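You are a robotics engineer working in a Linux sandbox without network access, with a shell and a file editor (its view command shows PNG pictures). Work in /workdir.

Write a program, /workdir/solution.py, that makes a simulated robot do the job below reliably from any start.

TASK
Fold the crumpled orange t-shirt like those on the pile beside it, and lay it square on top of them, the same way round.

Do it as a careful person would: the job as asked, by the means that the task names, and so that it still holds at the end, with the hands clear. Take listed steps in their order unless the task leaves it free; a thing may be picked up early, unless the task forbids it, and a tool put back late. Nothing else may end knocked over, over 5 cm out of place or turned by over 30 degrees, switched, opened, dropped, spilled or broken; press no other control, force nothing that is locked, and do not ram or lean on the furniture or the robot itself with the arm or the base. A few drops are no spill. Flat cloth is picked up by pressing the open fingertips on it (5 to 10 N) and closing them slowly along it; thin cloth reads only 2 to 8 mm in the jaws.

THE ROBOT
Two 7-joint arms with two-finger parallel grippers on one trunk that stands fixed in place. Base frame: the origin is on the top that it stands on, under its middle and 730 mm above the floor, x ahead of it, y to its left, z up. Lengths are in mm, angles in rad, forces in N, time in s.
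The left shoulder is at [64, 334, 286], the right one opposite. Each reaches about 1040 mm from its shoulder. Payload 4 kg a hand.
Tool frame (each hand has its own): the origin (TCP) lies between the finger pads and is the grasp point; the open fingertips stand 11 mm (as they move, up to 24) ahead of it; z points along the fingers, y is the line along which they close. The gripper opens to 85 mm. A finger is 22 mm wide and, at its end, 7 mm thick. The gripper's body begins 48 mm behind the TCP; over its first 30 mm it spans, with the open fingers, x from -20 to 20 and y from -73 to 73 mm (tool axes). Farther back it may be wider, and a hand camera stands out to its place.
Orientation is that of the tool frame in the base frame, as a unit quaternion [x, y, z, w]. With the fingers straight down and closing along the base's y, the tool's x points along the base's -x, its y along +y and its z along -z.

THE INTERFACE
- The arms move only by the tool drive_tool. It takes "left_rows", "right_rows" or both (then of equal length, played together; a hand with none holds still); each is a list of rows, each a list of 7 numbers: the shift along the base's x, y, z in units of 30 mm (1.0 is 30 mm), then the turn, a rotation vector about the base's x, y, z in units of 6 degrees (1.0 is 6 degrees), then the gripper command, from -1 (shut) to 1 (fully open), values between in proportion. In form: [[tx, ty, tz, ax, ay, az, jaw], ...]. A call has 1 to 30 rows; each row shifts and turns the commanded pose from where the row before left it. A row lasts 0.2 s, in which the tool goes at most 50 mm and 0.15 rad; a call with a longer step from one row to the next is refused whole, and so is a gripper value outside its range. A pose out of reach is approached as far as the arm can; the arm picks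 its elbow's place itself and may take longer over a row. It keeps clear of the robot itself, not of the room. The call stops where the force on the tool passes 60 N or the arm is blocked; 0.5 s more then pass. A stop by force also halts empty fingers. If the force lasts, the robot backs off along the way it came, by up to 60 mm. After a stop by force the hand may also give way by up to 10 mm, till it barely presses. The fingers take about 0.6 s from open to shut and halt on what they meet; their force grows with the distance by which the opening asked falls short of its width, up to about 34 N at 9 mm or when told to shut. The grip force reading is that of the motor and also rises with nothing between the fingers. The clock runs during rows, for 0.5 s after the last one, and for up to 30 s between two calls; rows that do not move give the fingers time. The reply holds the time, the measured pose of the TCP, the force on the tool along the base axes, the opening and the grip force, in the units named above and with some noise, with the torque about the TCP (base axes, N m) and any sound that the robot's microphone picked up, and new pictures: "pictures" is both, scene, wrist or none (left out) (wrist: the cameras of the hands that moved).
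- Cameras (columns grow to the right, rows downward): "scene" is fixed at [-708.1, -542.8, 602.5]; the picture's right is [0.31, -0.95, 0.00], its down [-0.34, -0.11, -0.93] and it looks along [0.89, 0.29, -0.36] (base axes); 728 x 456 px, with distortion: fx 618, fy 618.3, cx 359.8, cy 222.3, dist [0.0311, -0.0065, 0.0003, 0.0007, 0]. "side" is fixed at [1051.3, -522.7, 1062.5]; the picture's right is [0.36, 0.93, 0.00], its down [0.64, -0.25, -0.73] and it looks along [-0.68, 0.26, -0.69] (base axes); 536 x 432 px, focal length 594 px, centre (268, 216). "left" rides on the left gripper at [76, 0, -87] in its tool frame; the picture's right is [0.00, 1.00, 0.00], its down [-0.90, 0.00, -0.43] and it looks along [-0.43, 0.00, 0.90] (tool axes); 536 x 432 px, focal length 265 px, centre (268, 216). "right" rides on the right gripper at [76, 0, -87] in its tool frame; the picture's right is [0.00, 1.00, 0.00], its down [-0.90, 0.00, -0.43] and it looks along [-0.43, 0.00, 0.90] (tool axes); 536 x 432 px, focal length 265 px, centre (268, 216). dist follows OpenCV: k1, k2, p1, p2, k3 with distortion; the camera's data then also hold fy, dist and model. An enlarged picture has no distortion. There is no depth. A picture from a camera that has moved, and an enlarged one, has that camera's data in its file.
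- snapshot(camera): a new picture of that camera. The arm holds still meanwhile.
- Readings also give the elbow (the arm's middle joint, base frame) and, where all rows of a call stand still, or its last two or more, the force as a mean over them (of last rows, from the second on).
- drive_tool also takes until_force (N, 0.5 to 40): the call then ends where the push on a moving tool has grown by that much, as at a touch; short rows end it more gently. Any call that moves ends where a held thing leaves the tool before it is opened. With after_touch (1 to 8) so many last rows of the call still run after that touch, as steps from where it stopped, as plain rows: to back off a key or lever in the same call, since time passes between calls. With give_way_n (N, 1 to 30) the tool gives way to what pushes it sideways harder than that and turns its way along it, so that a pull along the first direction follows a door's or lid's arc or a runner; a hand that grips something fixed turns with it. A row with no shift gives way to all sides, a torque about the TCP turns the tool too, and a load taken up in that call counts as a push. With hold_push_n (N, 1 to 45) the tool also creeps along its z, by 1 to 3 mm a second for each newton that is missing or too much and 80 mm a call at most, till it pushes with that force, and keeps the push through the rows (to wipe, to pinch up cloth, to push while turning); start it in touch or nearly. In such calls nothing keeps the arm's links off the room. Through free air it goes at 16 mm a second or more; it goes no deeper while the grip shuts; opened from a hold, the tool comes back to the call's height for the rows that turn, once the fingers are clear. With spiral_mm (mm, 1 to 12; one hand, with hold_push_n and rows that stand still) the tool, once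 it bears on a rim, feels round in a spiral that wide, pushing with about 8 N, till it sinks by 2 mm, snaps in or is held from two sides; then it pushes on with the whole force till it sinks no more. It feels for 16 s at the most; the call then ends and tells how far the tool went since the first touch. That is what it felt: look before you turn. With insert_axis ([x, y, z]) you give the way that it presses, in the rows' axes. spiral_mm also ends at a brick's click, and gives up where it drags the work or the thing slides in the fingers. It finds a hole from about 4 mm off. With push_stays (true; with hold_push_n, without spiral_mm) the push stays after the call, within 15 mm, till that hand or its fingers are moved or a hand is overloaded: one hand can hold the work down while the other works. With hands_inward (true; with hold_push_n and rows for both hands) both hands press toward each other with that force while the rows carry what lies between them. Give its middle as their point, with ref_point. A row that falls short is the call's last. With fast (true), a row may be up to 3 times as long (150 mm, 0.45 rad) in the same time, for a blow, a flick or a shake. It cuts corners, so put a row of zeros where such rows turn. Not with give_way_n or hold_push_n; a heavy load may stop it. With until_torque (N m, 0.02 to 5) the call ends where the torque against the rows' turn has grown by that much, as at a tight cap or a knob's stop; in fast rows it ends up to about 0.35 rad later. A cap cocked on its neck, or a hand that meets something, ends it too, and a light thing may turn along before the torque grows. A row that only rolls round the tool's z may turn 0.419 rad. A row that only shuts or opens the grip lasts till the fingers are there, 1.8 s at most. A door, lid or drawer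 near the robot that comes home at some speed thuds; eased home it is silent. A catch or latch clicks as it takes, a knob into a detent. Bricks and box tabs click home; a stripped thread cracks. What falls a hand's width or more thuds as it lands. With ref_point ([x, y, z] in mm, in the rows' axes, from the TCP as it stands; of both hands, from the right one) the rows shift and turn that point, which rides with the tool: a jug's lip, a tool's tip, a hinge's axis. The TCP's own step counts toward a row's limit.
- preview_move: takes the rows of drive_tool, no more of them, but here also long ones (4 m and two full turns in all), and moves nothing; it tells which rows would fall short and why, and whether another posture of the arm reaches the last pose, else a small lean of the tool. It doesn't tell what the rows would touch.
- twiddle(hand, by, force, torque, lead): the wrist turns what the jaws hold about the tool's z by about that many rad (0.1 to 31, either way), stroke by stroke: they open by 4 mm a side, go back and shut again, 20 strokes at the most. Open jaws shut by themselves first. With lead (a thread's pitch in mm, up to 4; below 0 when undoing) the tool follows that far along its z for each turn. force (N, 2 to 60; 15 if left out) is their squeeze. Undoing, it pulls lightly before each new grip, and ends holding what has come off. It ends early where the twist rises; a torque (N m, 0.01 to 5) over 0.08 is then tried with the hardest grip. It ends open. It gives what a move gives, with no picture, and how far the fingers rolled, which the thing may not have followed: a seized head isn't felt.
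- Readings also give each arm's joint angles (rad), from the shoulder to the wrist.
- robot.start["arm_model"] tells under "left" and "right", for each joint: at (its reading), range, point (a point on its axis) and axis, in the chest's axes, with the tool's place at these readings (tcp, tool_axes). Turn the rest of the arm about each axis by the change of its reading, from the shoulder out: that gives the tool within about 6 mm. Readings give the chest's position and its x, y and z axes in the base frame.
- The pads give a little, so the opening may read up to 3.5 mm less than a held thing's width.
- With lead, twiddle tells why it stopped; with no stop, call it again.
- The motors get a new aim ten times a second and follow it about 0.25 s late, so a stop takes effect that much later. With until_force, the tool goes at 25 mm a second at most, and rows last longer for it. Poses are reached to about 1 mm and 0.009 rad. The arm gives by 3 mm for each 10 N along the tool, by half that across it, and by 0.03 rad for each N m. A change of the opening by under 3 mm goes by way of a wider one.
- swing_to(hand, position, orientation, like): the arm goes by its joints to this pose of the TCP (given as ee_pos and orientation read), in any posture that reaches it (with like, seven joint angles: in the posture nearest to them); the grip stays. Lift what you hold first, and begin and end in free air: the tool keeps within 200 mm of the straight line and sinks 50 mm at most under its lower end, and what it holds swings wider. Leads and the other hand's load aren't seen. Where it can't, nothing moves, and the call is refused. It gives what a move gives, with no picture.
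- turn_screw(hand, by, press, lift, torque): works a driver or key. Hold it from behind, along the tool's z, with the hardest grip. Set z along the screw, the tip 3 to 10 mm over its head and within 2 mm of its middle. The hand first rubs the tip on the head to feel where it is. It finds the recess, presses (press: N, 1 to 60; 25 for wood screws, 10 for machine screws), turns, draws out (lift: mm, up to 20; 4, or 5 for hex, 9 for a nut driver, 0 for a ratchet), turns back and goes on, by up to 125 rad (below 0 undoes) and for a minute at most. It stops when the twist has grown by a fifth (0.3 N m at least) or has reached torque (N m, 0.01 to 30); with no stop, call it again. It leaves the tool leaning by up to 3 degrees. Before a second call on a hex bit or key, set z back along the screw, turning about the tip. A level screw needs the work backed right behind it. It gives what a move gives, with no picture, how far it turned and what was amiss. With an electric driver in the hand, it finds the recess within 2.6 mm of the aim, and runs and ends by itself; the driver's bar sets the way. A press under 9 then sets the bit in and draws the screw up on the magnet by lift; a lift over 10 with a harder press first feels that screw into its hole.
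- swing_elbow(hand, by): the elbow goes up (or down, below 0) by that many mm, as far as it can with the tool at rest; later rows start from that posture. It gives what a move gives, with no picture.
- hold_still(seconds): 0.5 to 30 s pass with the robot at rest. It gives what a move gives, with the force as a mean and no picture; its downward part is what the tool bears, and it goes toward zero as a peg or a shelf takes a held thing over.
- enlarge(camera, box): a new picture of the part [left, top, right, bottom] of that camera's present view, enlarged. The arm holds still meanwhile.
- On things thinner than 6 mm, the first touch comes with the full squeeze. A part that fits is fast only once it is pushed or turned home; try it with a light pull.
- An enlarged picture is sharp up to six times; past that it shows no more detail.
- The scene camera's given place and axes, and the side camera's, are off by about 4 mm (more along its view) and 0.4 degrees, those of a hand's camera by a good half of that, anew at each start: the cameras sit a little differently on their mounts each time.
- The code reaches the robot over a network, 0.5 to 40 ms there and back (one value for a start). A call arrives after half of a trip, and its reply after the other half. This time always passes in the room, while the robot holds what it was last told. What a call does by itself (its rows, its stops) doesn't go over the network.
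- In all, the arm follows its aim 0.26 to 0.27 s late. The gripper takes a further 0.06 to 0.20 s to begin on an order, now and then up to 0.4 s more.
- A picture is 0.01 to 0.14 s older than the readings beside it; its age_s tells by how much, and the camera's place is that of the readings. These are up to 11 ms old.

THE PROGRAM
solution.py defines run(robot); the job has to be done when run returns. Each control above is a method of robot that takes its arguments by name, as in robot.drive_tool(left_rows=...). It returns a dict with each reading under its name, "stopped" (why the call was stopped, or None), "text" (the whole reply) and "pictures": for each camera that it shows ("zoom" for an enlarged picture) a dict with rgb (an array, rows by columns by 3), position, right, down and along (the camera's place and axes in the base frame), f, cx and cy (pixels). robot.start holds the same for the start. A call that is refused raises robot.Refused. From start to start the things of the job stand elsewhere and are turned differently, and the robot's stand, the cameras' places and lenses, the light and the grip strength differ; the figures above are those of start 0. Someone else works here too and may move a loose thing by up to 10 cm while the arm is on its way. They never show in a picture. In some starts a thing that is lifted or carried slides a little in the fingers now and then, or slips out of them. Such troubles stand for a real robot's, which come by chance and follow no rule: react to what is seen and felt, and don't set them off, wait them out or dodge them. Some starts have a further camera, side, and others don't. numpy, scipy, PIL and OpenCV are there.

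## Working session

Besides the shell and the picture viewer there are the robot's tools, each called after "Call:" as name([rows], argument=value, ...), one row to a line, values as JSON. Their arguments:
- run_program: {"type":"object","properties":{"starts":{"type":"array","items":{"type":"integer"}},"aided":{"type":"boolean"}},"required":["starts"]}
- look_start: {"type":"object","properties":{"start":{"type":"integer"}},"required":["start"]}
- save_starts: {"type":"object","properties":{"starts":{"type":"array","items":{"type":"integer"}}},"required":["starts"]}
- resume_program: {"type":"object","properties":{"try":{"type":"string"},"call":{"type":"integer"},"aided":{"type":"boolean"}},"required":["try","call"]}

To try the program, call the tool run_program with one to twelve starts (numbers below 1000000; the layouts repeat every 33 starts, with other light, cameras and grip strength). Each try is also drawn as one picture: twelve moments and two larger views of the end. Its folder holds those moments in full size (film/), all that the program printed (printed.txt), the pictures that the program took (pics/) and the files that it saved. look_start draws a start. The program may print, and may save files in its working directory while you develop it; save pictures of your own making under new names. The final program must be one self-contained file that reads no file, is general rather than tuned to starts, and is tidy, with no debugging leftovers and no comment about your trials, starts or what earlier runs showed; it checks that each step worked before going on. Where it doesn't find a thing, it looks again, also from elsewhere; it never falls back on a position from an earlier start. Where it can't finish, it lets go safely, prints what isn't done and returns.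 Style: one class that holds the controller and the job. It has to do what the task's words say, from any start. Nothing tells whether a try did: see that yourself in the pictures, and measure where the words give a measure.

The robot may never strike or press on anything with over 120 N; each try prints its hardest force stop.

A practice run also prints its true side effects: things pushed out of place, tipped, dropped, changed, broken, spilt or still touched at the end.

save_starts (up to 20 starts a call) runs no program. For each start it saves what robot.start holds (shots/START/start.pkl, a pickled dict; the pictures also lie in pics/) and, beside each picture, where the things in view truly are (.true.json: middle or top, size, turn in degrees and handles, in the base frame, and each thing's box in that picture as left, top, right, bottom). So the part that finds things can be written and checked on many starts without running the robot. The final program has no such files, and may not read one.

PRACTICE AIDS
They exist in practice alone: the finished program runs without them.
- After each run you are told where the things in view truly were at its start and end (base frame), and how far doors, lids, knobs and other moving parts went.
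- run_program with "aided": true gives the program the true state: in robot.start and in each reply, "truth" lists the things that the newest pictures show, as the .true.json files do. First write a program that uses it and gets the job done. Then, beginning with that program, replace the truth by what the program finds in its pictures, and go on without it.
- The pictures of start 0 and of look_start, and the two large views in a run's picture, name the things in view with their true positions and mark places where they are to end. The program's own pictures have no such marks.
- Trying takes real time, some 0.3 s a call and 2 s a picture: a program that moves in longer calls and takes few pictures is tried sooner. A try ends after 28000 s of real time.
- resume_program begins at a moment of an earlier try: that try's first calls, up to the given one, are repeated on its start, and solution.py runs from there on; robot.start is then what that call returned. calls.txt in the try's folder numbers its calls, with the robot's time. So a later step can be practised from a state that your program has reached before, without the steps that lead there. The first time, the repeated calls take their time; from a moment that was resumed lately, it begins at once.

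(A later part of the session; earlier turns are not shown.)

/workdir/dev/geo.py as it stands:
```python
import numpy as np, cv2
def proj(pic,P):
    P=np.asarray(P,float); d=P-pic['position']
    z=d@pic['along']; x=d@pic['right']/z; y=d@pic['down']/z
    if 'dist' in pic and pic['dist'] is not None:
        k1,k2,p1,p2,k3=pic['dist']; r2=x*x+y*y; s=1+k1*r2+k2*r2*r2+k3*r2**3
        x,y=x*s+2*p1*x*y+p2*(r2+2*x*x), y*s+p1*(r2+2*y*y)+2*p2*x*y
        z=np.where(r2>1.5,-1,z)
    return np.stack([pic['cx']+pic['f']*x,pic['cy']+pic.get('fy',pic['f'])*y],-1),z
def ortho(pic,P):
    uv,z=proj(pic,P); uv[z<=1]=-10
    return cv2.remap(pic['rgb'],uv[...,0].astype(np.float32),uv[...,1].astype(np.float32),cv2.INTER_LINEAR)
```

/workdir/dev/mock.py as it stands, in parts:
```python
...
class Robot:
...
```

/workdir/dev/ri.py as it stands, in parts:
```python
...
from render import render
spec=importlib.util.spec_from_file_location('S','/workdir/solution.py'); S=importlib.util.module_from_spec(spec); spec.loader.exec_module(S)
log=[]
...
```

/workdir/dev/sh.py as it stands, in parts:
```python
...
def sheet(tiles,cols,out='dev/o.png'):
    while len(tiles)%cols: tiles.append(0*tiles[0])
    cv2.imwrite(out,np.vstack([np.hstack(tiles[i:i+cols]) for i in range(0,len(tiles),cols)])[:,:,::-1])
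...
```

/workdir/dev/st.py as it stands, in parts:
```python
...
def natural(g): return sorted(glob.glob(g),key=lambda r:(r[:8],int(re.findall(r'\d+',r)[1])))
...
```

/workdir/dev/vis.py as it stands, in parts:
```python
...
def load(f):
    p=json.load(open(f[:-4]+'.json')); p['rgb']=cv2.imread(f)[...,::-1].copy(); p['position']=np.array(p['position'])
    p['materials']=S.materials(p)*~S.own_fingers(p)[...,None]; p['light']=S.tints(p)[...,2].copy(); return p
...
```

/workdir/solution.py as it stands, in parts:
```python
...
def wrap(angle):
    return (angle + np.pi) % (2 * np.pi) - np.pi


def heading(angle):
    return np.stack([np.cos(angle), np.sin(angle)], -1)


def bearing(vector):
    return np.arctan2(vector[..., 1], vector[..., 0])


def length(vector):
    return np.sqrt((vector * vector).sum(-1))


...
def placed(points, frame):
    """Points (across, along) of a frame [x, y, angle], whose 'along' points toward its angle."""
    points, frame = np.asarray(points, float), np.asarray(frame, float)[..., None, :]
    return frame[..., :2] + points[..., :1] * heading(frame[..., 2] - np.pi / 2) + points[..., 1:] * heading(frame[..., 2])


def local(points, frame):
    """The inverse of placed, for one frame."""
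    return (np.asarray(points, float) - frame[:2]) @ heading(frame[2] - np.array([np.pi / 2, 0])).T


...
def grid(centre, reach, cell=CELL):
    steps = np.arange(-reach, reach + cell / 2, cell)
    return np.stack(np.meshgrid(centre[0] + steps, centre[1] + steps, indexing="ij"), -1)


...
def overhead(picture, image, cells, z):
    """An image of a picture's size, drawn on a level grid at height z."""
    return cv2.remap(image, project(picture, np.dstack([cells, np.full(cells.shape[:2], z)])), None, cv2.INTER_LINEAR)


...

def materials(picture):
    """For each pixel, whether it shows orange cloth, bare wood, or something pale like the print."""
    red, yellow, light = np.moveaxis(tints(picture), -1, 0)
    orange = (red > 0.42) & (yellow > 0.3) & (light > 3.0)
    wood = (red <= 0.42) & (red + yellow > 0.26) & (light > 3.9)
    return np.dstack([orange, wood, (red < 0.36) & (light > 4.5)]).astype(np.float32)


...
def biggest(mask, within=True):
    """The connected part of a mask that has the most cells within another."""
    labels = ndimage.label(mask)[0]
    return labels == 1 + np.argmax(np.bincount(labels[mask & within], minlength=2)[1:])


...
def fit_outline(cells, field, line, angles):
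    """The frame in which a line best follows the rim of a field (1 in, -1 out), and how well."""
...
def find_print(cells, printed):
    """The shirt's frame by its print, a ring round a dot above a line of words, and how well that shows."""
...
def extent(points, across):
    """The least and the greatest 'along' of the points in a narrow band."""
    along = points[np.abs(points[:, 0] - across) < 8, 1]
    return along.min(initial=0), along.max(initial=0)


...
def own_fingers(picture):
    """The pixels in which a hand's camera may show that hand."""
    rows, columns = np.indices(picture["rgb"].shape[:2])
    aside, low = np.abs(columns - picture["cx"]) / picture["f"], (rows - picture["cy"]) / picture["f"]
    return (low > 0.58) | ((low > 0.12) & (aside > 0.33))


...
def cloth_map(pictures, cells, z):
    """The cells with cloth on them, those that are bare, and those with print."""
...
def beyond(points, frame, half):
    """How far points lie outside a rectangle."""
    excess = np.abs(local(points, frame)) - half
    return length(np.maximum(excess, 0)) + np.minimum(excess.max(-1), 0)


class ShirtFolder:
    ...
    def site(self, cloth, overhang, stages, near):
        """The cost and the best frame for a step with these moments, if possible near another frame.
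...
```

Call:
run_program(starts=[403,232,234,217,218,219,220,221,222,223,224,225])

```text
start 403: the program ran to its end; ended at 222 s after 63 calls; force stops 0; side effects: none; picture: runs/031_start403/film.png
truly, at the start (base frame, mm): orange junior crew t-shirt middle [195.0, 169.0, 26.0], its own corners (two of the hem, then the upper outer ends) [[144.0, 138.0, 6.0], [163.0, 188.0, 2.0], [209.0, 137.0, 1.0], [173.0, 313.0, 7.0]], the middle of its top edge [229.0, 212.0, 2.0], 20% lying open
truly, at the end (base frame, mm): orange junior crew t-shirt middle [-125.0, 197.0, 73.0], its own corners (two of the hem, then the upper outer ends) [[-66.0, 72.0, 65.0], [-147.0, 92.0, 64.0], [-132.0, 168.0, 63.0], [-173.0, 186.0, 80.0]], the middle of its top edge [-110.0, 82.0, 66.0], 29% lying open; folded orange t-shirt middle [-148.0, 203.0, 52.0], turned -180.0 degrees; folded orange t-shirt middle [-146.0, 203.0, 31.0], turned -179.0 degrees; folded orange t-shirt middle [-154.0, 200.0, 10.0], turned 179.0 degrees
Going on from a new look: an arm fell short of its aim
Going on from a new look: there is no free way for the arms

start 232: the program ran to its end; ended at 148 s after 46 calls; force stops 0; side effects: none; picture: runs/031_start232/film.png
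truly, at the start (base frame, mm): orange junior crew t-shirt middle [492.0, 437.0, 26.0], its own corners (two of the hem, then the upper outer ends) [[435.0, 457.0, 6.0], [486.0, 474.0, 2.0], [476.0, 405.0, 1.0], [589.0, 545.0, 7.0]], the middle of its top edge [547.0, 438.0, 2.0], 20% lying open; folded orange t-shirt middle [322.0, 672.0, 52.0], turned 135.0 degrees; folded orange t-shirt middle [323.0, 672.0, 31.0], turned 136.0 degrees; folded orange t-shirt middle [315.0, 674.0, 10.0], turned 134.0 degrees
truly, at the end (base frame, mm): orange junior crew t-shirt middle [300.0, 671.0, 73.0], its own corners (two of the hem, then the upper outer ends) [[279.0, 554.0, 63.0], [189.0, 638.0, 53.0], [257.0, 643.0, 65.0], [263.0, 641.0, 74.0]], the middle of its top edge [235.0, 576.0, 56.0], 30% lying open; folded orange t-shirt middle [322.0, 672.0, 52.0], turned 135.0 degrees; folded orange t-shirt middle [323.0, 672.0, 31.0], turned 136.0 degrees; folded orange t-shirt middle [315.0, 674.0, 10.0], turned 134.0 degrees

start 234: the program ran to its end; ended at 128 s after 40 calls; force stops 0; side effects: none; picture: runs/031_start234/film.png
truly, at the start (base frame, mm): orange junior crew t-shirt middle [554.0, -446.0, 26.0], its own corners (two of the hem, then the upper outer ends) [[585.0, -395.0, 6.0], [592.0, -448.0, 2.0], [527.0, -425.0, 1.0], [642.0, -562.0, 7.0]], the middle of its top edge [545.0, -501.0, 2.0], 20% lying open
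truly, at the end (base frame, mm): orange junior crew t-shirt middle [835.0, -249.0, 74.0], its own corners (two of the hem, then the upper outer ends) [[705.0, -219.0, 72.0], [779.0, -208.0, 66.0], [839.0, -209.0, 63.0], [843.0, -230.0, 77.0]], the middle of its top edge [745.0, -188.0, 69.0], 30% lying open; folded orange t-shirt middle [814.0, -251.0, 52.0], turned 45.0 degrees; folded orange t-shirt middle [813.0, -252.0, 31.0], turned 46.0 degrees; folded orange t-shirt middle [816.0, -244.0, 10.0], turned 44.0 degrees

start 217: the program ran to its end; ended at 119 s after 38 calls; force stops 0; side effects: none; picture: runs/031_start217/film.png
truly, at the start (base frame, mm): orange junior crew t-shirt middle [460.0, -464.0, 26.0], its own corners (two of the hem, then the upper outer ends) [[469.0, -405.0, 6.0], [496.0, -451.0, 2.0], [427.0, -455.0, 1.0], [586.0, -538.0, 7.0]], the middle of its top edge [472.0, -518.0, 2.0], 20% lying open; folded orange t-shirt middle [743.0, -251.0, 52.0], turned 45.0 degrees; folded orange t-shirt middle [742.0, -252.0, 31.0], turned 46.0 degrees
truly, at the end (base frame, mm): orange junior crew t-shirt middle [757.0, -254.0, 72.0], its own corners (two of the hem, then the upper outer ends) [[647.0, -211.0, 72.0], [717.0, -181.0, 64.0], [778.0, -229.0, 65.0], [753.0, -229.0, 70.0]], the middle of its top edge [662.0, -176.0, 66.0], 31% lying open; folded orange t-shirt middle [743.0, -251.0, 52.0], turned 45.0 degrees; folded orange t-shirt middle [745.0, -244.0, 10.0], turned 44.0 degrees

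start 218: the program ran to its end; ended at 122 s after 39 calls; force stops 0; side effects: none; picture: runs/031_start218/film.png
truly, at the start (base frame, mm): orange junior crew t-shirt middle [334.0, -85.0, 26.0], its own corners (two of the hem, then the upper outer ends) [[309.0, -31.0, 6.0], [357.0, -55.0, 2.0], [301.0, -96.0, 1.0], [480.0, -77.0, 7.0]], the middle of its top edge [374.0, -123.0, 2.0], 20% lying open; folded orange t-shirt middle [403.0, 247.0, 52.0], turned 90.0 degrees; folded orange t-shirt middle [403.0, 246.0, 31.0], turned 91.0 degrees; folded orange t-shirt middle [400.0, 254.0, 10.0], turned 89.0 degrees
truly, at the end (base frame, mm): orange junior crew t-shirt middle [408.0, 250.0, 75.0], its own corners (two of the hem, then the upper outer ends) [[286.0, 197.0, 72.0], [323.0, 282.0, 64.0], [398.0, 229.0, 63.0], [388.0, 291.0, 79.0]], the middle of its top edge [284.0, 242.0, 66.0], 28% lying open; folded orange t-shirt middle [403.0, 247.0, 52.0], turned 90.0 degrees; folded orange t-shirt middle [403.0, 246.0, 31.0], turned 91.0 degrees; folded orange t-shirt middle [400.0, 254.0, 10.0], turned 89.0 degrees

start 219: the program ran to its end; ended at 132 s after 44 calls; force stops 0; side effects: none; picture: runs/031_start219/film.png
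truly, at the start (base frame, mm): orange junior crew t-shirt middle [257.0, -116.0, 26.0], its own corners (two of the hem, then the upper outer ends) [[244.0, -58.0, 6.0], [285.0, -92.0, 2.0], [223.0, -121.0, 1.0], [402.0, -139.0, 7.0]], the middle of its top edge [288.0, -162.0, 2.0], 20% lying open; folded orange t-shirt middle [303.0, 248.0, 52.0], turned 90.0 degrees; folded orange t-shirt middle [303.0, 246.0, 31.0], turned 91.0 degrees; folded orange t-shirt middle [300.0, 254.0, 10.0], turned 89.0 degrees
truly, at the end (base frame, mm): orange junior crew t-shirt middle [293.0, 246.0, 76.0], its own corners (two of the hem, then the upper outer ends) [[169.0, 184.0, 68.0], [200.0, 252.0, 64.0], [281.0, 228.0, 63.0], [265.0, 296.0, 79.0]], the middle of its top edge [181.0, 231.0, 65.0], 27% lying open; folded orange t-shirt middle [303.0, 247.0, 52.0], turned 90.0 degrees; folded orange t-shirt middle [303.0, 246.0, 31.0], turned 91.0 degrees; folded orange t-shirt middle [300.0, 254.0, 10.0], turned 89.0 degrees

start 220: the program ran to its end; ended at 121 s after 40 calls; force stops 0; side effects: none; picture: runs/031_start220/film.png
truly, at the start (base frame, mm): orange junior crew t-shirt middle [322.0, -67.0, 26.0], its own corners (two of the hem, then the upper outer ends) [[291.0, -16.0, 6.0], [341.0, -35.0, 2.0], [290.0, -82.0, 1.0], [466.0, -44.0, 7.0]], the middle of its top edge [365.0, -101.0, 2.0], 20% lying open; folded orange t-shirt middle [403.0, 247.0, 52.0], turned 90.0 degrees; folded orange t-shirt middle [403.0, 246.0, 31.0], turned 91.0 degrees; folded orange t-shirt middle [400.0, 254.0, 10.0], turned 89.0 degrees
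truly, at the end (base frame, mm): orange junior crew t-shirt middle [406.0, 246.0, 75.0], its own corners (two of the hem, then the upper outer ends) [[295.0, 207.0, 64.0], [305.0, 263.0, 64.0], [384.0, 231.0, 63.0], [375.0, 288.0, 71.0]], the middle of its top edge [291.0, 244.0, 67.0], 28% lying open; folded orange t-shirt middle [403.0, 247.0, 52.0], turned 90.0 degrees; folded orange t-shirt middle [403.0, 246.0, 31.0], turned 91.0 degrees; folded orange t-shirt middle [400.0, 254.0, 10.0], turned 89.0 degrees

start 221: the program ran to its end; ended at 133 s after 41 calls; force stops 0; side effects: none; picture: runs/031_start221/film.png
truly, at the start (base frame, mm): orange junior crew t-shirt middle [359.0, 305.0, 26.0], its own corners (two of the hem, then the upper outer ends) [[308.0, 336.0, 6.0], [361.0, 342.0, 2.0], [338.0, 277.0, 1.0], [476.0, 392.0, 7.0]], the middle of its top edge [413.0, 295.0, 2.0], 21% lying open; folded orange t-shirt middle [181.0, 531.0, 52.0], turned 135.0 degrees; folded orange t-shirt middle [181.0, 530.0, 31.0], turned 136.0 degrees; folded orange t-shirt middle [174.0, 533.0, 10.0], turned 134.0 degrees
truly, at the end (base frame, mm): orange junior crew t-shirt middle [168.0, 532.0, 74.0], its own corners (two of the hem, then the upper outer ends) [[120.0, 405.0, 58.0], [92.0, 477.0, 64.0], [164.0, 510.0, 63.0], [130.0, 521.0, 69.0]], the middle of its top edge [98.0, 438.0, 67.0], 30% lying open; folded orange t-shirt middle [181.0, 531.0, 52.0], turned 135.0 degrees; folded orange t-shirt middle [181.0, 530.0, 31.0], turned 136.0 degrees; folded orange t-shirt middle [174.0, 533.0, 10.0], turned 134.0 degrees

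start 222: the program ran to its end; ended at 646 s after 210 calls; force stops 1, the hardest at 60 N; side effects: crew pile was pushed out of place; picture: runs/031_start222/film.png
truly, at the start (base frame, mm): orange junior crew t-shirt middle [122.0, -127.0, 26.0], its own corners (two of the hem, then the upper outer ends) [[130.0, -68.0, 6.0], [157.0, -113.0, 2.0], [88.0, -119.0, 1.0], [249.0, -199.0, 7.0]], the middle of its top edge [135.0, -181.0, 2.0], 20% lying open; folded orange t-shirt middle [389.0, 31.0, 52.0], turned 45.0 degrees; folded orange t-shirt middle [389.0, 31.0, 31.0], turned 46.0 degrees; folded orange t-shirt middle [391.0, 38.0, 10.0], turned 44.0 degrees
truly, at the end (base frame, mm): orange junior crew t-shirt middle [340.0, -11.0, 39.0], its own corners (two of the hem, then the upper outer ends) [[437.0, 211.0, 13.0], [232.0, 38.0, 37.0], [395.0, -267.0, -40.0], [224.0, 138.0, 1.0]], the middle of its top edge [210.0, -113.0, 2.0], 51% lying open
Going on from a new look: stopped in row 8 (right hand): the force on the tool passed its limit at 60 N (the readings are from after the stop); the commanded pose is now the measured one
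Not done: the shirt does not lie folded and square on the pile.

start 223: the program ran to its end; ended at 134 s after 43 calls; force stops 0; side effects: none; picture: runs/031_start223/film.png
truly, at the start (base frame, mm): orange junior crew t-shirt middle [283.0, -97.0, 26.0], its own corners (two of the hem, then the upper outer ends) [[261.0, -41.0, 6.0], [307.0, -68.0, 2.0], [249.0, -105.0, 1.0], [429.0, -99.0, 7.0]], the middle of its top edge [320.0, -138.0, 2.0], 20% lying open; folded orange t-shirt middle [303.0, 248.0, 52.0], turned 90.0 degrees; folded orange t-shirt middle [303.0, 246.0, 31.0], turned 91.0 degrees; folded orange t-shirt middle [300.0, 254.0, 10.0], turned 89.0 degrees
truly, at the end (base frame, mm): orange junior crew t-shirt middle [303.0, 250.0, 76.0], its own corners (two of the hem, then the upper outer ends) [[181.0, 178.0, 61.0], [228.0, 234.0, 64.0], [288.0, 249.0, 63.0], [272.0, 296.0, 80.0]], the middle of its top edge [184.0, 237.0, 65.0], 29% lying open; folded orange t-shirt middle [303.0, 247.0, 52.0], turned 90.0 degrees; folded orange t-shirt middle [303.0, 246.0, 31.0], turned 91.0 degrees; folded orange t-shirt middle [300.0, 254.0, 10.0], turned 89.0 degrees

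start 224: the program ran to its end; ended at 134 s after 44 calls; force stops 0; side effects: none; picture: runs/031_start224/film.png
truly, at the start (base frame, mm): orange junior crew t-shirt middle [256.0, -92.0, 26.0], its own corners (two of the hem, then the upper outer ends) [[221.0, -44.0, 6.0], [273.0, -59.0, 2.0], [226.0, -109.0, 1.0], [398.0, -58.0, 7.0]], the middle of its top edge [302.0, -123.0, 2.0], 20% lying open; folded orange t-shirt middle [303.0, 248.0, 52.0], turned 90.0 degrees; folded orange t-shirt middle [303.0, 246.0, 31.0], turned 91.0 degrees; folded orange t-shirt middle [300.0, 254.0, 10.0], turned 89.0 degrees
truly, at the end (base frame, mm): orange junior crew t-shirt middle [304.0, 253.0, 74.0], its own corners (two of the hem, then the upper outer ends) [[178.0, 201.0, 62.0], [219.0, 257.0, 64.0], [291.0, 243.0, 63.0], [272.0, 310.0, 82.0]], the middle of its top edge [188.0, 234.0, 66.0], 29% lying open; folded orange t-shirt middle [303.0, 248.0, 52.0], turned 90.0 degrees; folded orange t-shirt middle [303.0, 246.0, 31.0], turned 91.0 degrees; folded orange t-shirt middle [300.0, 254.0, 10.0], turned 89.0 degrees

start 225: the program ran to its end; ended at 147 s after 43 calls; force stops 0; side effects: none; picture: runs/031_start225/film.png
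truly, at the start (base frame, mm): orange junior crew t-shirt middle [218.0, -270.0, 26.0], its own corners (two of the hem, then the upper outer ends) [[234.0, -213.0, 6.0], [255.0, -262.0, 2.0], [186.0, -258.0, 1.0], [335.0, -358.0, 7.0]], the middle of its top edge [224.0, -325.0, 2.0], 20% lying open; folded orange t-shirt middle [460.0, -39.0, 52.0], turned 45.0 degrees; folded orange t-shirt middle [459.0, -40.0, 31.0], turned 46.0 degrees; folded orange t-shirt middle [462.0, -32.0, 10.0], turned 44.0 degrees
truly, at the end (base frame, mm): orange junior crew t-shirt middle [465.0, -41.0, 74.0], its own corners (two of the hem, then the upper outer ends) [[391.0, 30.0, 70.0], [414.0, 85.0, 63.0], [453.0, -26.0, 63.0], [493.0, 16.0, 82.0]], the middle of its top edge [362.0, 10.0, 73.0], 28% lying open; folded orange t-shirt middle [461.0, -37.0, 52.0], turned 44.0 degrees; folded orange t-shirt middle [460.0, -40.0, 31.0], turned 46.0 degrees; folded orange t-shirt middle [462.0, -32.0, 10.0], turned 44.0 degrees
```

```bash
cd /workdir && python3 dev/end.py '031_*'; cp dev/o.png dev/o1.png; cat dev/seq.py; ls runs/031_start222/pics | grep -c png
```

```text
"""seq.py RUNS [cols scale]: the chain of states with the picks; text and a sheet."""
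import sys,re; sys.path.insert(0,'dev')
from st import *
tiles=[]; cols=int(sys.argv[2]) if len(sys.argv)>2 else 8; sc=float(sys.argv[3]) if len(sys.argv)>3 else 2.8; R=330
for run in [r for g in sys.argv[1].split(',') for r in natural('runs/'+g)]:
    groups={}
    for f in sorted(glob.glob(run+'/pics/*.png')):
        if '/000_' not in f and ('left' in f[-10:] or 'right' in f[-10:]): groups.setdefault(f.split('/')[-1].split('_')[0],[]).append(f)
    wr=[groups[k] for k in sorted(groups,key=int)]; k=-1; tr=None; items=[]; cur=None; P={}; stage=''; W={}
    for l in open(run+'/log.txt'):
        if 'TRUTH {' in l: tr=eval(l[l.index('{'):])
        m=re.match(r'     ([lr]) \[(.*?)\].* w(\S+) g',l)
        if m: P[m[1]]=np.array(m[2].split(),float); W[m[1]]=float(m[3])
        if l.startswith('#') and 'pictures' in l: k+=1
        if l.startswith('SHOT after'): cur=dict(files=wr[k],tr=tr,tag=l[11:].rsplit(' ',1)[0],fits=[],picks=[],text=''); items.append(cur)
        if cur is None: continue
        if '> fit_outline' in l: cur['fits'].append(float(re.findall(r'float64\((.*?)\)',l)[-1]))
        if '> tip_hold' in l and stage=='pick_up': cur['picks'].append(np.array(re.search(r'array\(\[(.*?)\]',l)[1].split(','),float))
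        def held():
            C=np.array(tr['own_corners']+[tr['neck']]); o=[]
            for h in 'lr':
                if 1.2<W[h]<12: d=np.linalg.norm(C-P[h],axis=1); o.append('%s:%s%d w%.0f'%(h.upper(),'abcdn'[d.argmin()],d.min(),W[h]))
            return ' '.join(o)
        if l.startswith('STAGE'): stage=l.split()[1]; cur['text']+=' '+stage+(' '+l.rsplit(',',1)[1].strip(' ]\n') if stage=='halve' else '')
        if l.startswith('SHOT trail'):
            C=np.array(tr['own_corners']+[tr['neck']]); h=min('lr',key=lambda h:W[h]); d=np.linalg.norm(C-P[h],axis=1)
            cur['text']+=' [%s far %s%d]'%(held(),'abcdn'[d.argmax()],d.max())
        if l.startswith('SHOT hang'): cur['text']+=' {%s}'%held()
        if l.startswith('TROUBLE'): cur['text']+=' !'+l[8:30].strip()
    print('==',run,re.findall('VARIANT (.*)',open(run+'/log.txt').read()))
    for i,it in enumerate(items):
        tr=it['tr']; print(' %2d %-8s open %.2f'%(i,it['tag'],tr['lies_open']),' '.join('%.2f'%x for x in it['fits'][:3]).ljust(15),it['text'])
        if i==0: continue
        cx,cy=tr['centre'][:2]; x0,y0=cx+R,cy+R; a=top(it['files'],x0=x0,x1=cx-R,y0=y0,y1=cy-R,sc=sc,z=6); px=lambda p:(int((y0-p[1])/sc),int((x0-p[0])/sc))
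        for n,p in zip('abcdn',tr['own_corners']+[tr['neck']]):
            q=px(p); cv2.circle(a,q,2,(0,255,255),-1); cv2.putText(a,n,(q[0]+3,q[1]-3),0,.45,(0,255,255),1)
        for p in it['picks']: cv2.circle(a,px(p),6,(255,0,255),2)
        cv2.putText(a,'%s.%d %s'%(run[14:],i,it['tag']),(4,16),0,.5,(0,255,0),1); tiles.append(a)
sheet(tiles,cols)
138
```

View /workdir/dev/o1.png

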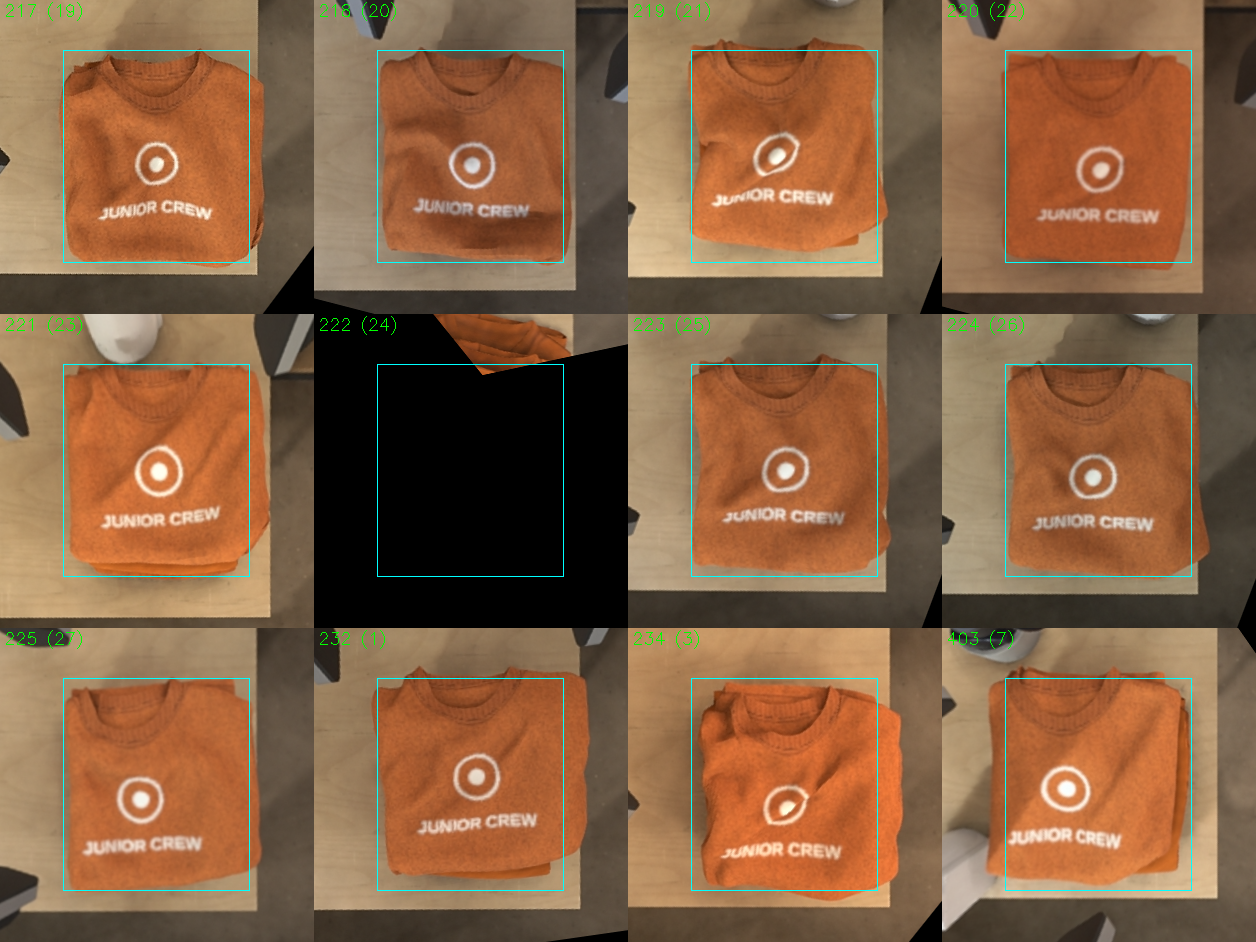

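View /workdir/runs/031_start222/film.png

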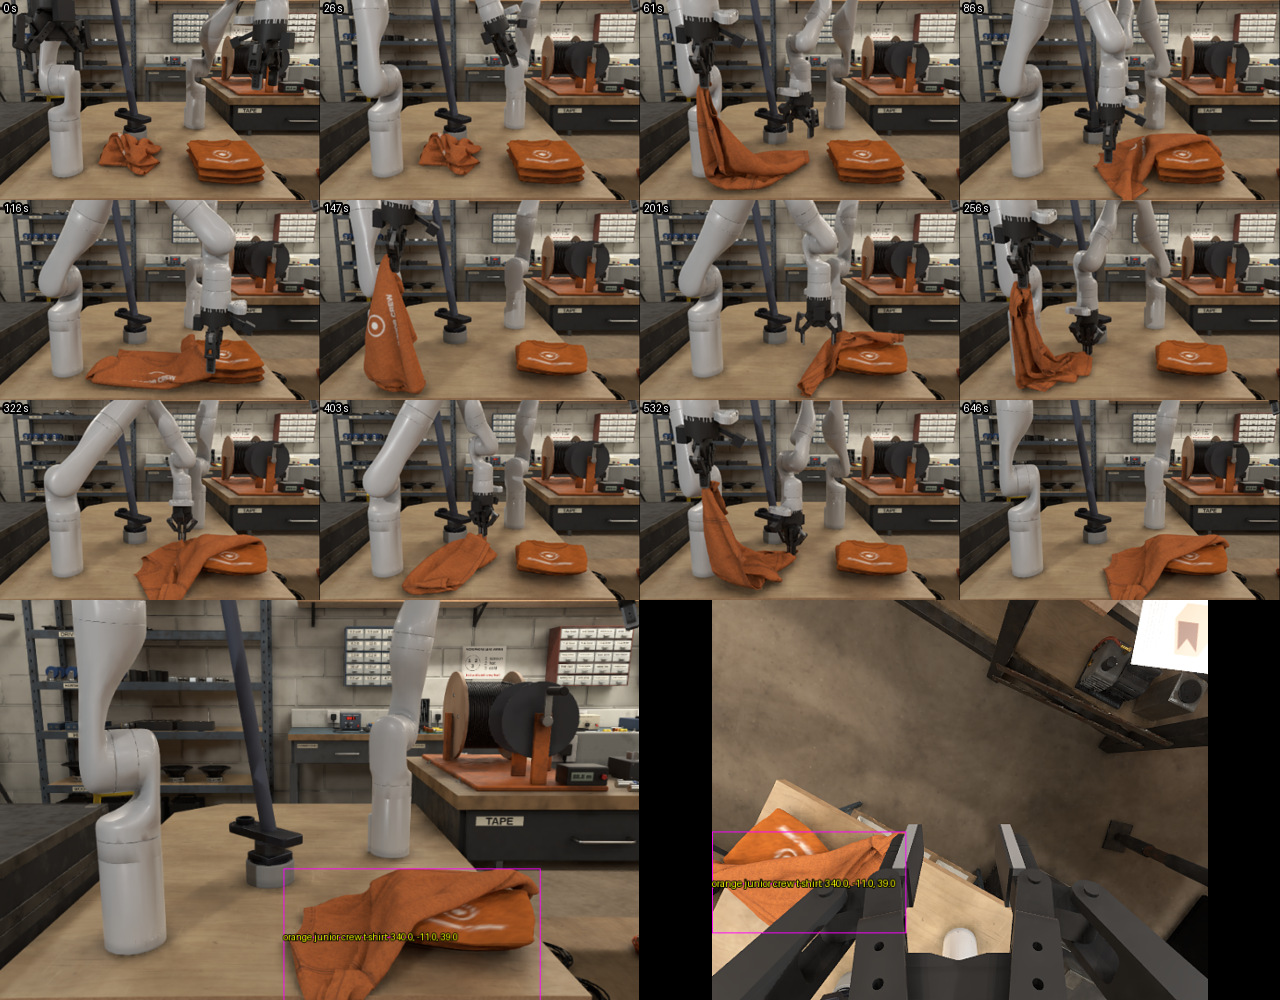

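```bash
cd /workdir && sed -n 1,62p runs/031_start222/calls.txt | tr '\n' ';'; python3 - <<'PY'
import sys,glob,json; sys.path.insert(0,'dev')
import cv2,numpy as np
from st import sheet
tiles=[]
fs=sorted(f for f in glob.glob('runs/031_start222/pics/*.png') if 'left' in f[-10:] or 'right' in f[-10:])[10:40]
for f in fs:
    a=cv2.resize(cv2.imread(f)[...,::-1],(322,259)).copy(); j=json.load(open(f[:-4]+'.json')); cv2.putText(a,f.split('/')[-1][:-4]+' '+str(np.round(j['position']).astype(int).tolist()),(4,16),0,.5,(0,255,0),1); tiles.append(a)
sheet(tiles,6)
PY
```

```text
1 7.8 s swing_to;2 16.0 s swing_to;3 17.4 s drive_tool;4 19.4 s drive_tool;5 21.2 s swing_elbow;6 22.9 s swing_elbow;7 25.2 s drive_tool;8 26.5 s drive_tool;9 30.8 s drive_tool;10 34.9 s swing_to;11 41.1 s drive_tool;12 45.0 s swing_to;13 48.1 s drive_tool;14 49.5 s drive_tool;15 52.5 s drive_tool;16 55.5 s drive_tool;17 58.3 s drive_tool;18 60.5 s drive_tool;19 63.7 s drive_tool;20 65.8 s drive_tool;21 70.3 s drive_tool;22 72.3 s swing_elbow;23 76.3 s drive_tool;24 79.0 s drive_tool;25 81.8 s swing_to;26 86.0 s drive_tool;27 89.2 s drive_tool;28 90.7 s drive_tool;29 95.9 s drive_tool;30 97.8 s swing_elbow;31 102.0 s drive_tool;32 105.0 s drive_tool;33 106.6 s swing_elbow;34 108.5 s drive_tool;35 112.7 s drive_tool;36 116.2 s drive_tool;37 120.1 s swing_to;38 123.3 s drive_tool;39 125.4 s drive_tool;40 129.2 s drive_tool;41 130.6 s drive_tool;42 134.3 s drive_tool;43 135.7 s drive_tool;44 138.5 s drive_tool;45 141.4 s drive_tool;46 144.2 s drive_tool;47 147.2 s drive_tool;48 150.5 s drive_tool;49 155.8 s drive_tool;50 159.0 s drive_tool;51 162.6 s drive_tool;52 166.5 s drive_tool;53 168.6 s drive_tool;54 171.6 s drive_tool;55 174.3 s drive_tool;56 177.2 s drive_tool;57 179.2 s drive_tool;58 183.0 s drive_tool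;59 184.4 s drive_tool;60 188.8 s drive_tool;61 190.6 s swing_elbow;62 194.6 s drive_tool;
```

View /workdir/dev/o.png

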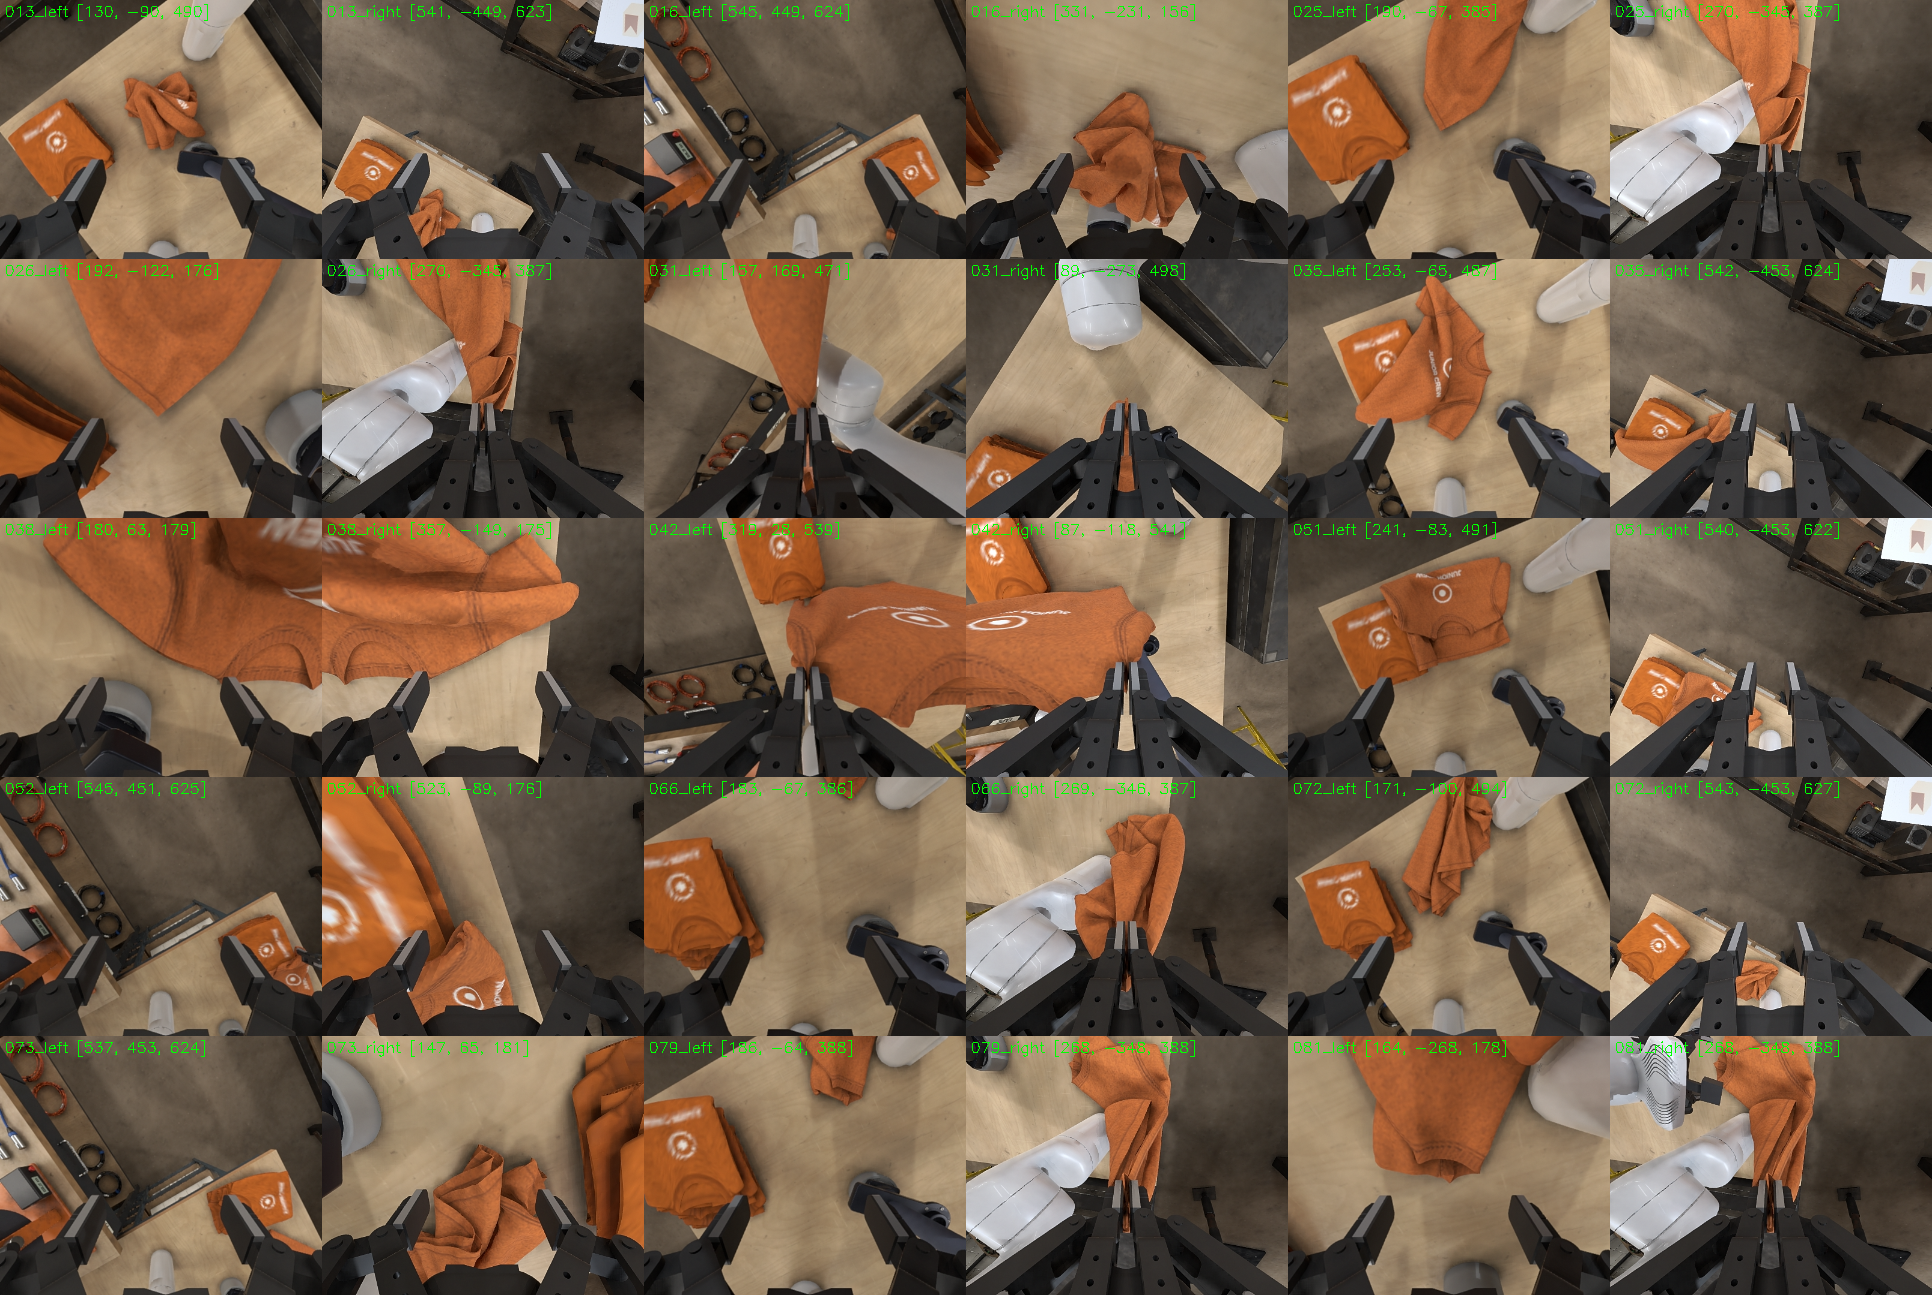

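```bash
cd /workdir && cat > dev/chain.py <<'PY'
"""chain.py RUN: every wrist view from high above with open fingers, drawn from overhead."""
import sys,glob,re,json; sys.path.insert(0,'dev')
import numpy as np,cv2,importlib.util
from st import sheet
from mos import load,ortho
import mock
spec=importlib.util.spec_from_file_location('S','/workdir/solution.py'); S=importlib.util.module_from_spec(spec); spec.loader.exec_module(S)
run=sys.argv[1]; tiles=[]; sc=2.6; r=mock.Robot(int(re.findall(r'\d+',run)[1])%33,S,None)
x0,y0=600,380; px=lambda q:tuple(int(v) for v in ((y0-q[1])/sc,(x0-q[0])/sc))
groups={}
for f in sorted(glob.glob(run+'/pics/*.png')):
    if 'left' in f[-10:] or 'right' in f[-10:]: groups.setdefault(f.split('/')[-1].split('_')[0],[]).append(f)
last=None
for k in sorted(groups,key=int)[5:]:
    ps=[load(f[:-4]) for f in groups[k]]; z=[p['position'][2] for p in ps]
    if max(z)>600 and 400<min(z)<560:
        p=ps[int(np.argmin(z))]; X,Y=np.meshgrid(np.arange(x0,-60,-sc),np.arange(y0,-440,-sc),indexing='ij')
        last=np.ascontiguousarray(ortho(p,np.dstack([X,Y,0*X+6])).astype(np.uint8)); cv2.putText(last,k,(4,16),0,.55,(0,255,0),1); tiles.append(last); n=0
    elif last is not None and n==0:
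        n=1
        for p in ps:
            if p['position'][2]<260:
                R=np.array([p['right'],p['down'],p['along']]); T=np.array([(0,1,0),(-.9,0,-.43),(-.43,0,.9)]); tcp=np.array(p['position'])-R.T@T@np.array([76,0,-87.])
                cv2.circle(last,px(tcp),6,(255,0,255),2)
sheet(tiles,6)
PY
python3 dev/chain.py runs/031_start222
```

```text
(no output)
```

View /workdir/dev/o.png

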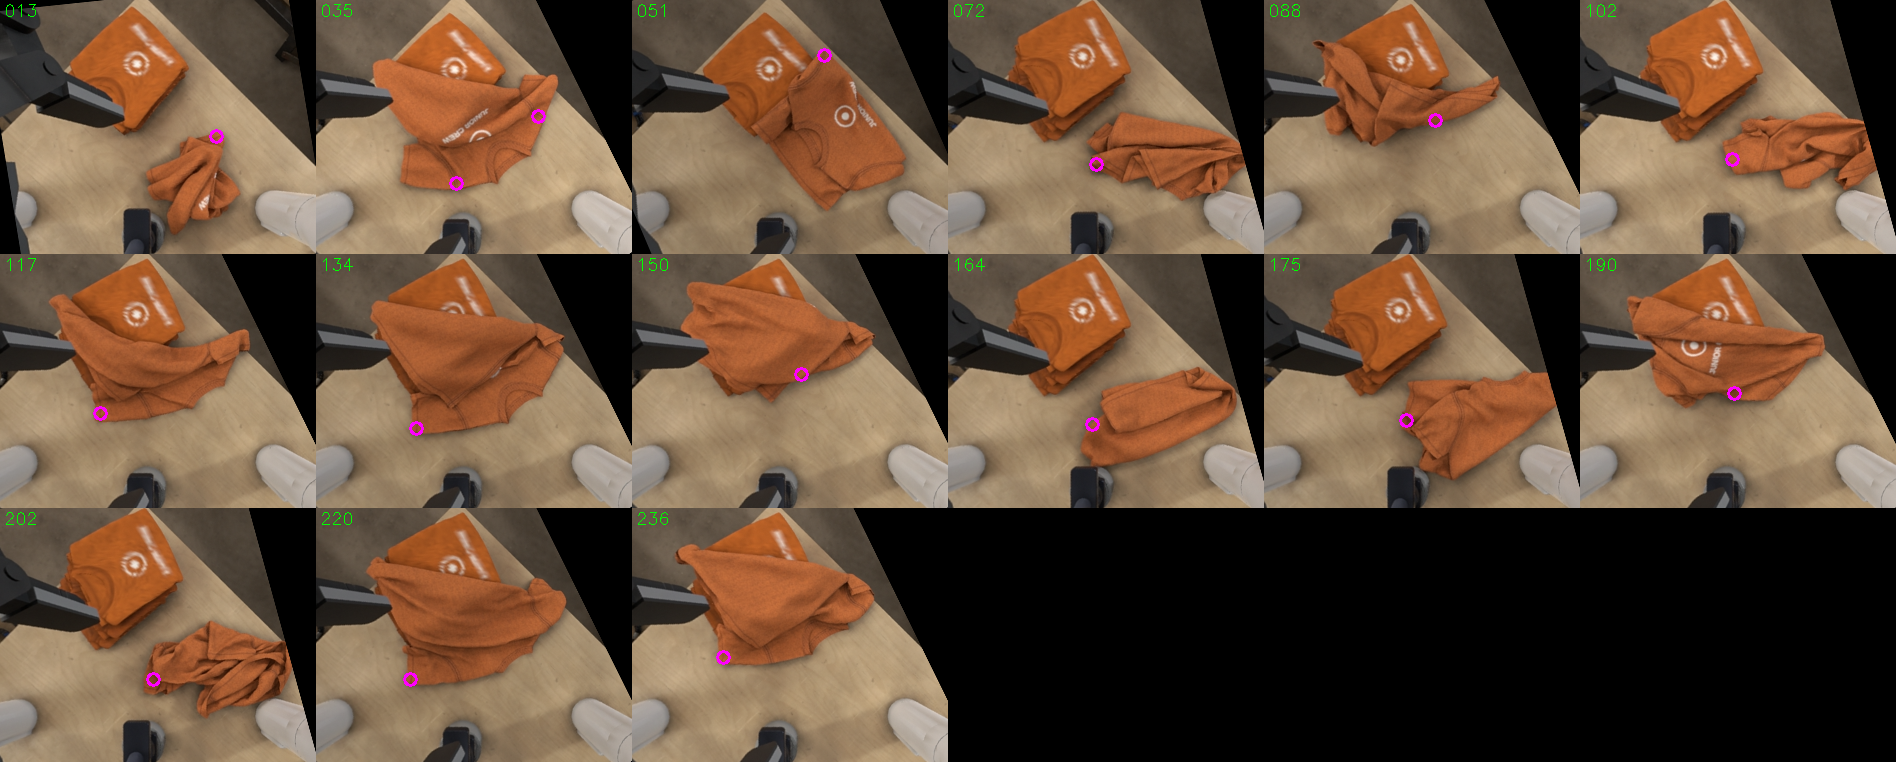

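```bash
cd /workdir && cat > dev/hd2.py <<'PY'
import sys,glob,re; sys.path.insert(0,'dev')
import numpy as np,cv2,importlib.util
from st import natural,sheet
from mos import load,ortho
spec=importlib.util.spec_from_file_location('S','/workdir/solution.py'); S=importlib.util.module_from_spec(spec); spec.loader.exec_module(S)
import mock
np.set_printoptions(precision=2,suppress=True,linewidth=200)
tiles=[]; sc=2.0
def tcp(p):
    R=np.array([p['right'],p['down'],p['along']]); T=np.array([(0,1,0),(-.9,0,-.43),(-.43,0,.9)]); return np.array(p['position'])-R.T@T@np.array([76,0,-87.])
for run in natural('runs/01[7-9]_*')+natural('runs/02*')+natural('runs/03*'):
    n=int(re.findall(r'\d+',run)[1])
    if n%33 not in (0,17,24,27): continue
    r=mock.Robot(n%33,S,None); groups={}
    for f in sorted(glob.glob(run+'/pics/*.png')):
        if 'left' in f[-10:] or 'right' in f[-10:]: groups.setdefault(f.split('/')[-1].split('_')[0],[]).append(f)
    ks=sorted(groups,key=int)
    for a,b in zip(ks,ks[1:]):
        if len(groups[a])<2: continue
        ps=[load(f[:-4]) for f in groups[a]]; t=np.array([tcp(p) for p in ps])
        if not (abs(t[:,2]-452).max()<8 and 250<S.length(t[0]-t[1])<300): continue
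        p=min((load(f[:-4]) for f in groups[b]),key=lambda p:p['position'][2]); p['materials']=S.materials(p)*~S.own_fingers(p)[...,None]
        ang=S.bearing(t[1]-t[0])+np.pi/2; 
        cells=S.grid(t.mean(0),480); cloth,bare,printed=S.cloth_map([p],cells,6.); off=S.beyond(cells,np.array([*r.pile,r.pile_yaw]),S.PACKET)>45
        fr,m=S.find_print(cells,printed&off); ang+=np.pi*(abs(S.wrap(ang-fr[2]))>1.6); site=np.array([*(t.mean(0)[:2]-197*S.heading(ang)),S.wrap(ang)])
        q=S.local(cells[S.biggest(cloth&off)],site)
        print(run[5:],n%33,'site',site.round(2),'print',S.local(fr[:2],site).round(),round(S.wrap(fr[2]-ang),2),round(float(m),2),[np.round(S.extent(q,x)).astype(int).tolist() for x in (-130,-60,0,60)],'pile',S.local(r.pile,site).round())
        B,A=np.meshgrid(np.arange(260,-210,-sc),np.arange(-290,330,sc),indexing='ij'); W=S.placed(np.stack([A,B],-1),site)
        im=np.ascontiguousarray(ortho(p,np.dstack([W,0*A+6])).astype(np.uint8))
        cv2.rectangle(im,(int((290-107)/sc),int((260-112)/sc)),(int((290+107)/sc),int((260+134)/sc)),(0,255,255),1)
        cv2.putText(im,'%s (%d)'%(run[5:8]+'/'+run[14:],n%33),(4,16),0,.55,(0,255,0),1); tiles.append(im)
sheet(tiles,5)
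for k in ('035','117','134','190','220'):
    p=load('runs/031_start222/pics/%s_left'%k); p['materials']=S.materials(p)*~S.own_fingers(p)[...,None]
    cells=S.grid((280,-40),380); cloth,bare,printed=S.cloth_map([p],cells,6.); fr,score=S.fit_outline(cells,cloth*1.-bare,S.SHOULDERS,S.TURNS)
    print(k,fr,round(score,2),(S.length(cells[printed]-fr[:2])<130).sum())
PY
timeout 200 python3 dev/hd2.py
```

```text
017_start17 17 site [280.06 102.79   2.2 ] print [5. 7.] 0.02 0.31 [[-133, 89], [-123, 95], [-114, 95], [-104, 98]] pile [  71. -271.]
017_start27 27 site [124.78 137.87  -1.24] print [  0. 197.] 1.24 0.0 [[0, 102], [-28, 159], [-27, 205], [0, 0]] pile [-261.  275.]
018_start0 0 site [ 292.66 -188.28    2.23] print [-8. -2.] 0.12 0.49 [[-127, 108], [-127, 111], [-126, 113], [-123, 112]] pile [218.  65.]
018_start17 17 site [ 317.76 -221.03    2.34] print [-5. -4.] 0.06 0.55 [[-127, 106], [-110, 118], [-111, 126], [-113, 140]] pile [230. -19.]
018_start24 24 site [ 270.51 -152.93    2.15] print [ 8. -7.] 0.04 0.5 [[-132, 109], [-127, 119], [-120, 126], [-124, 49]] pile [200.  89.]
018_start27 27 site [ 313.47 -223.48    2.24] print [ 1. -5.] 0.04 0.43 [[-142, 88], [-143, 98], [-142, 103], [-135, 111]] pile [229.  55.]
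018_start33 0 site [ 292.87 -189.44    2.24] print [2. 9.] -0.06 0.24 [[-111, 130], [-111, 139], [-108, 143], [-103, 146]] pile [219.  63.]
018_start50 17 site [ 322.99 -220.4     2.36] print [-10.  -2.] 0.11 0.46 [[-130, 100], [-116, 112], [-114, 119], [-120, 128]] pile [225. -21.]
019_start123 24 site [ 273.85 -156.58    2.26] print [-4. -1.] 0.07 0.46 [[-162, 71], [-156, 91], [-150, 86], [-146, 87]] pile [208.  73.]
019_start126 27 site [ 313.53 -223.53    2.24] print [ 5. -4.] 0.01 0.51 [[-139, 95], [-135, 102], [-133, 110], [-137, 114]] pile [230.  54.]
021_start149 17 site [341.27 133.3    0.89] print [-12.  35.] -0.02 0.18 [[-53, 137], [-61, 124], [-65, 118], [-66, 108]] pile [252. -65.]
021_start149 17 site [337.47 134.34   0.88] print [-34. -13.] -0.88 0.0 [[-42, 133], [-45, 124], [-46, 118], [-45, 111]] pile [256. -59.]
022_start165 0 site [ 290.03 -193.59    2.21] print [-8.  2.] 0.07 0.49 [[-146, 75], [-146, 89], [-144, 91], [-141, 92]] pile [222.  71.]
025_start182 17 site [106.29  64.12  -0.94] print [ 58. 346.] 0.94 0.0 [[0, 0], [0, 393], [0, 454], [0, 482]] pile [-235.  341.]
030_start215 17 site [ 336.47 -250.37    2.22] print [ 3. -4.] 0.02 0.51 [[-121, 124], [-121, 130], [-121, 131], [-119, 133]] pile [233.  44.]
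031_start222 24 site [ 267.8  -148.76    2.14] print [-25.  -5.] 0.09 0.64 [[-113, 148], [-110, 160], [-106, 166], [-90, 38]] pile [199.  86.]
031_start225 27 site [ 314.47 -223.53    2.24] print [-7. -2.] 0.01 0.46 [[-139, 97], [-133, 109], [-130, 119], [-128, 127]] pile [229.  55.]
035 [255.31 -58.94  -2.46] 0.68 385
117 [318.71 -86.46  -2.5 ] 0.68 67
134 [289.36 -89.74  -2.48] 0.82 24
190 [315.13 -22.68  -2.89] 0.55 429
220 [292.8  -86.37  -2.54] 0.61 2
```

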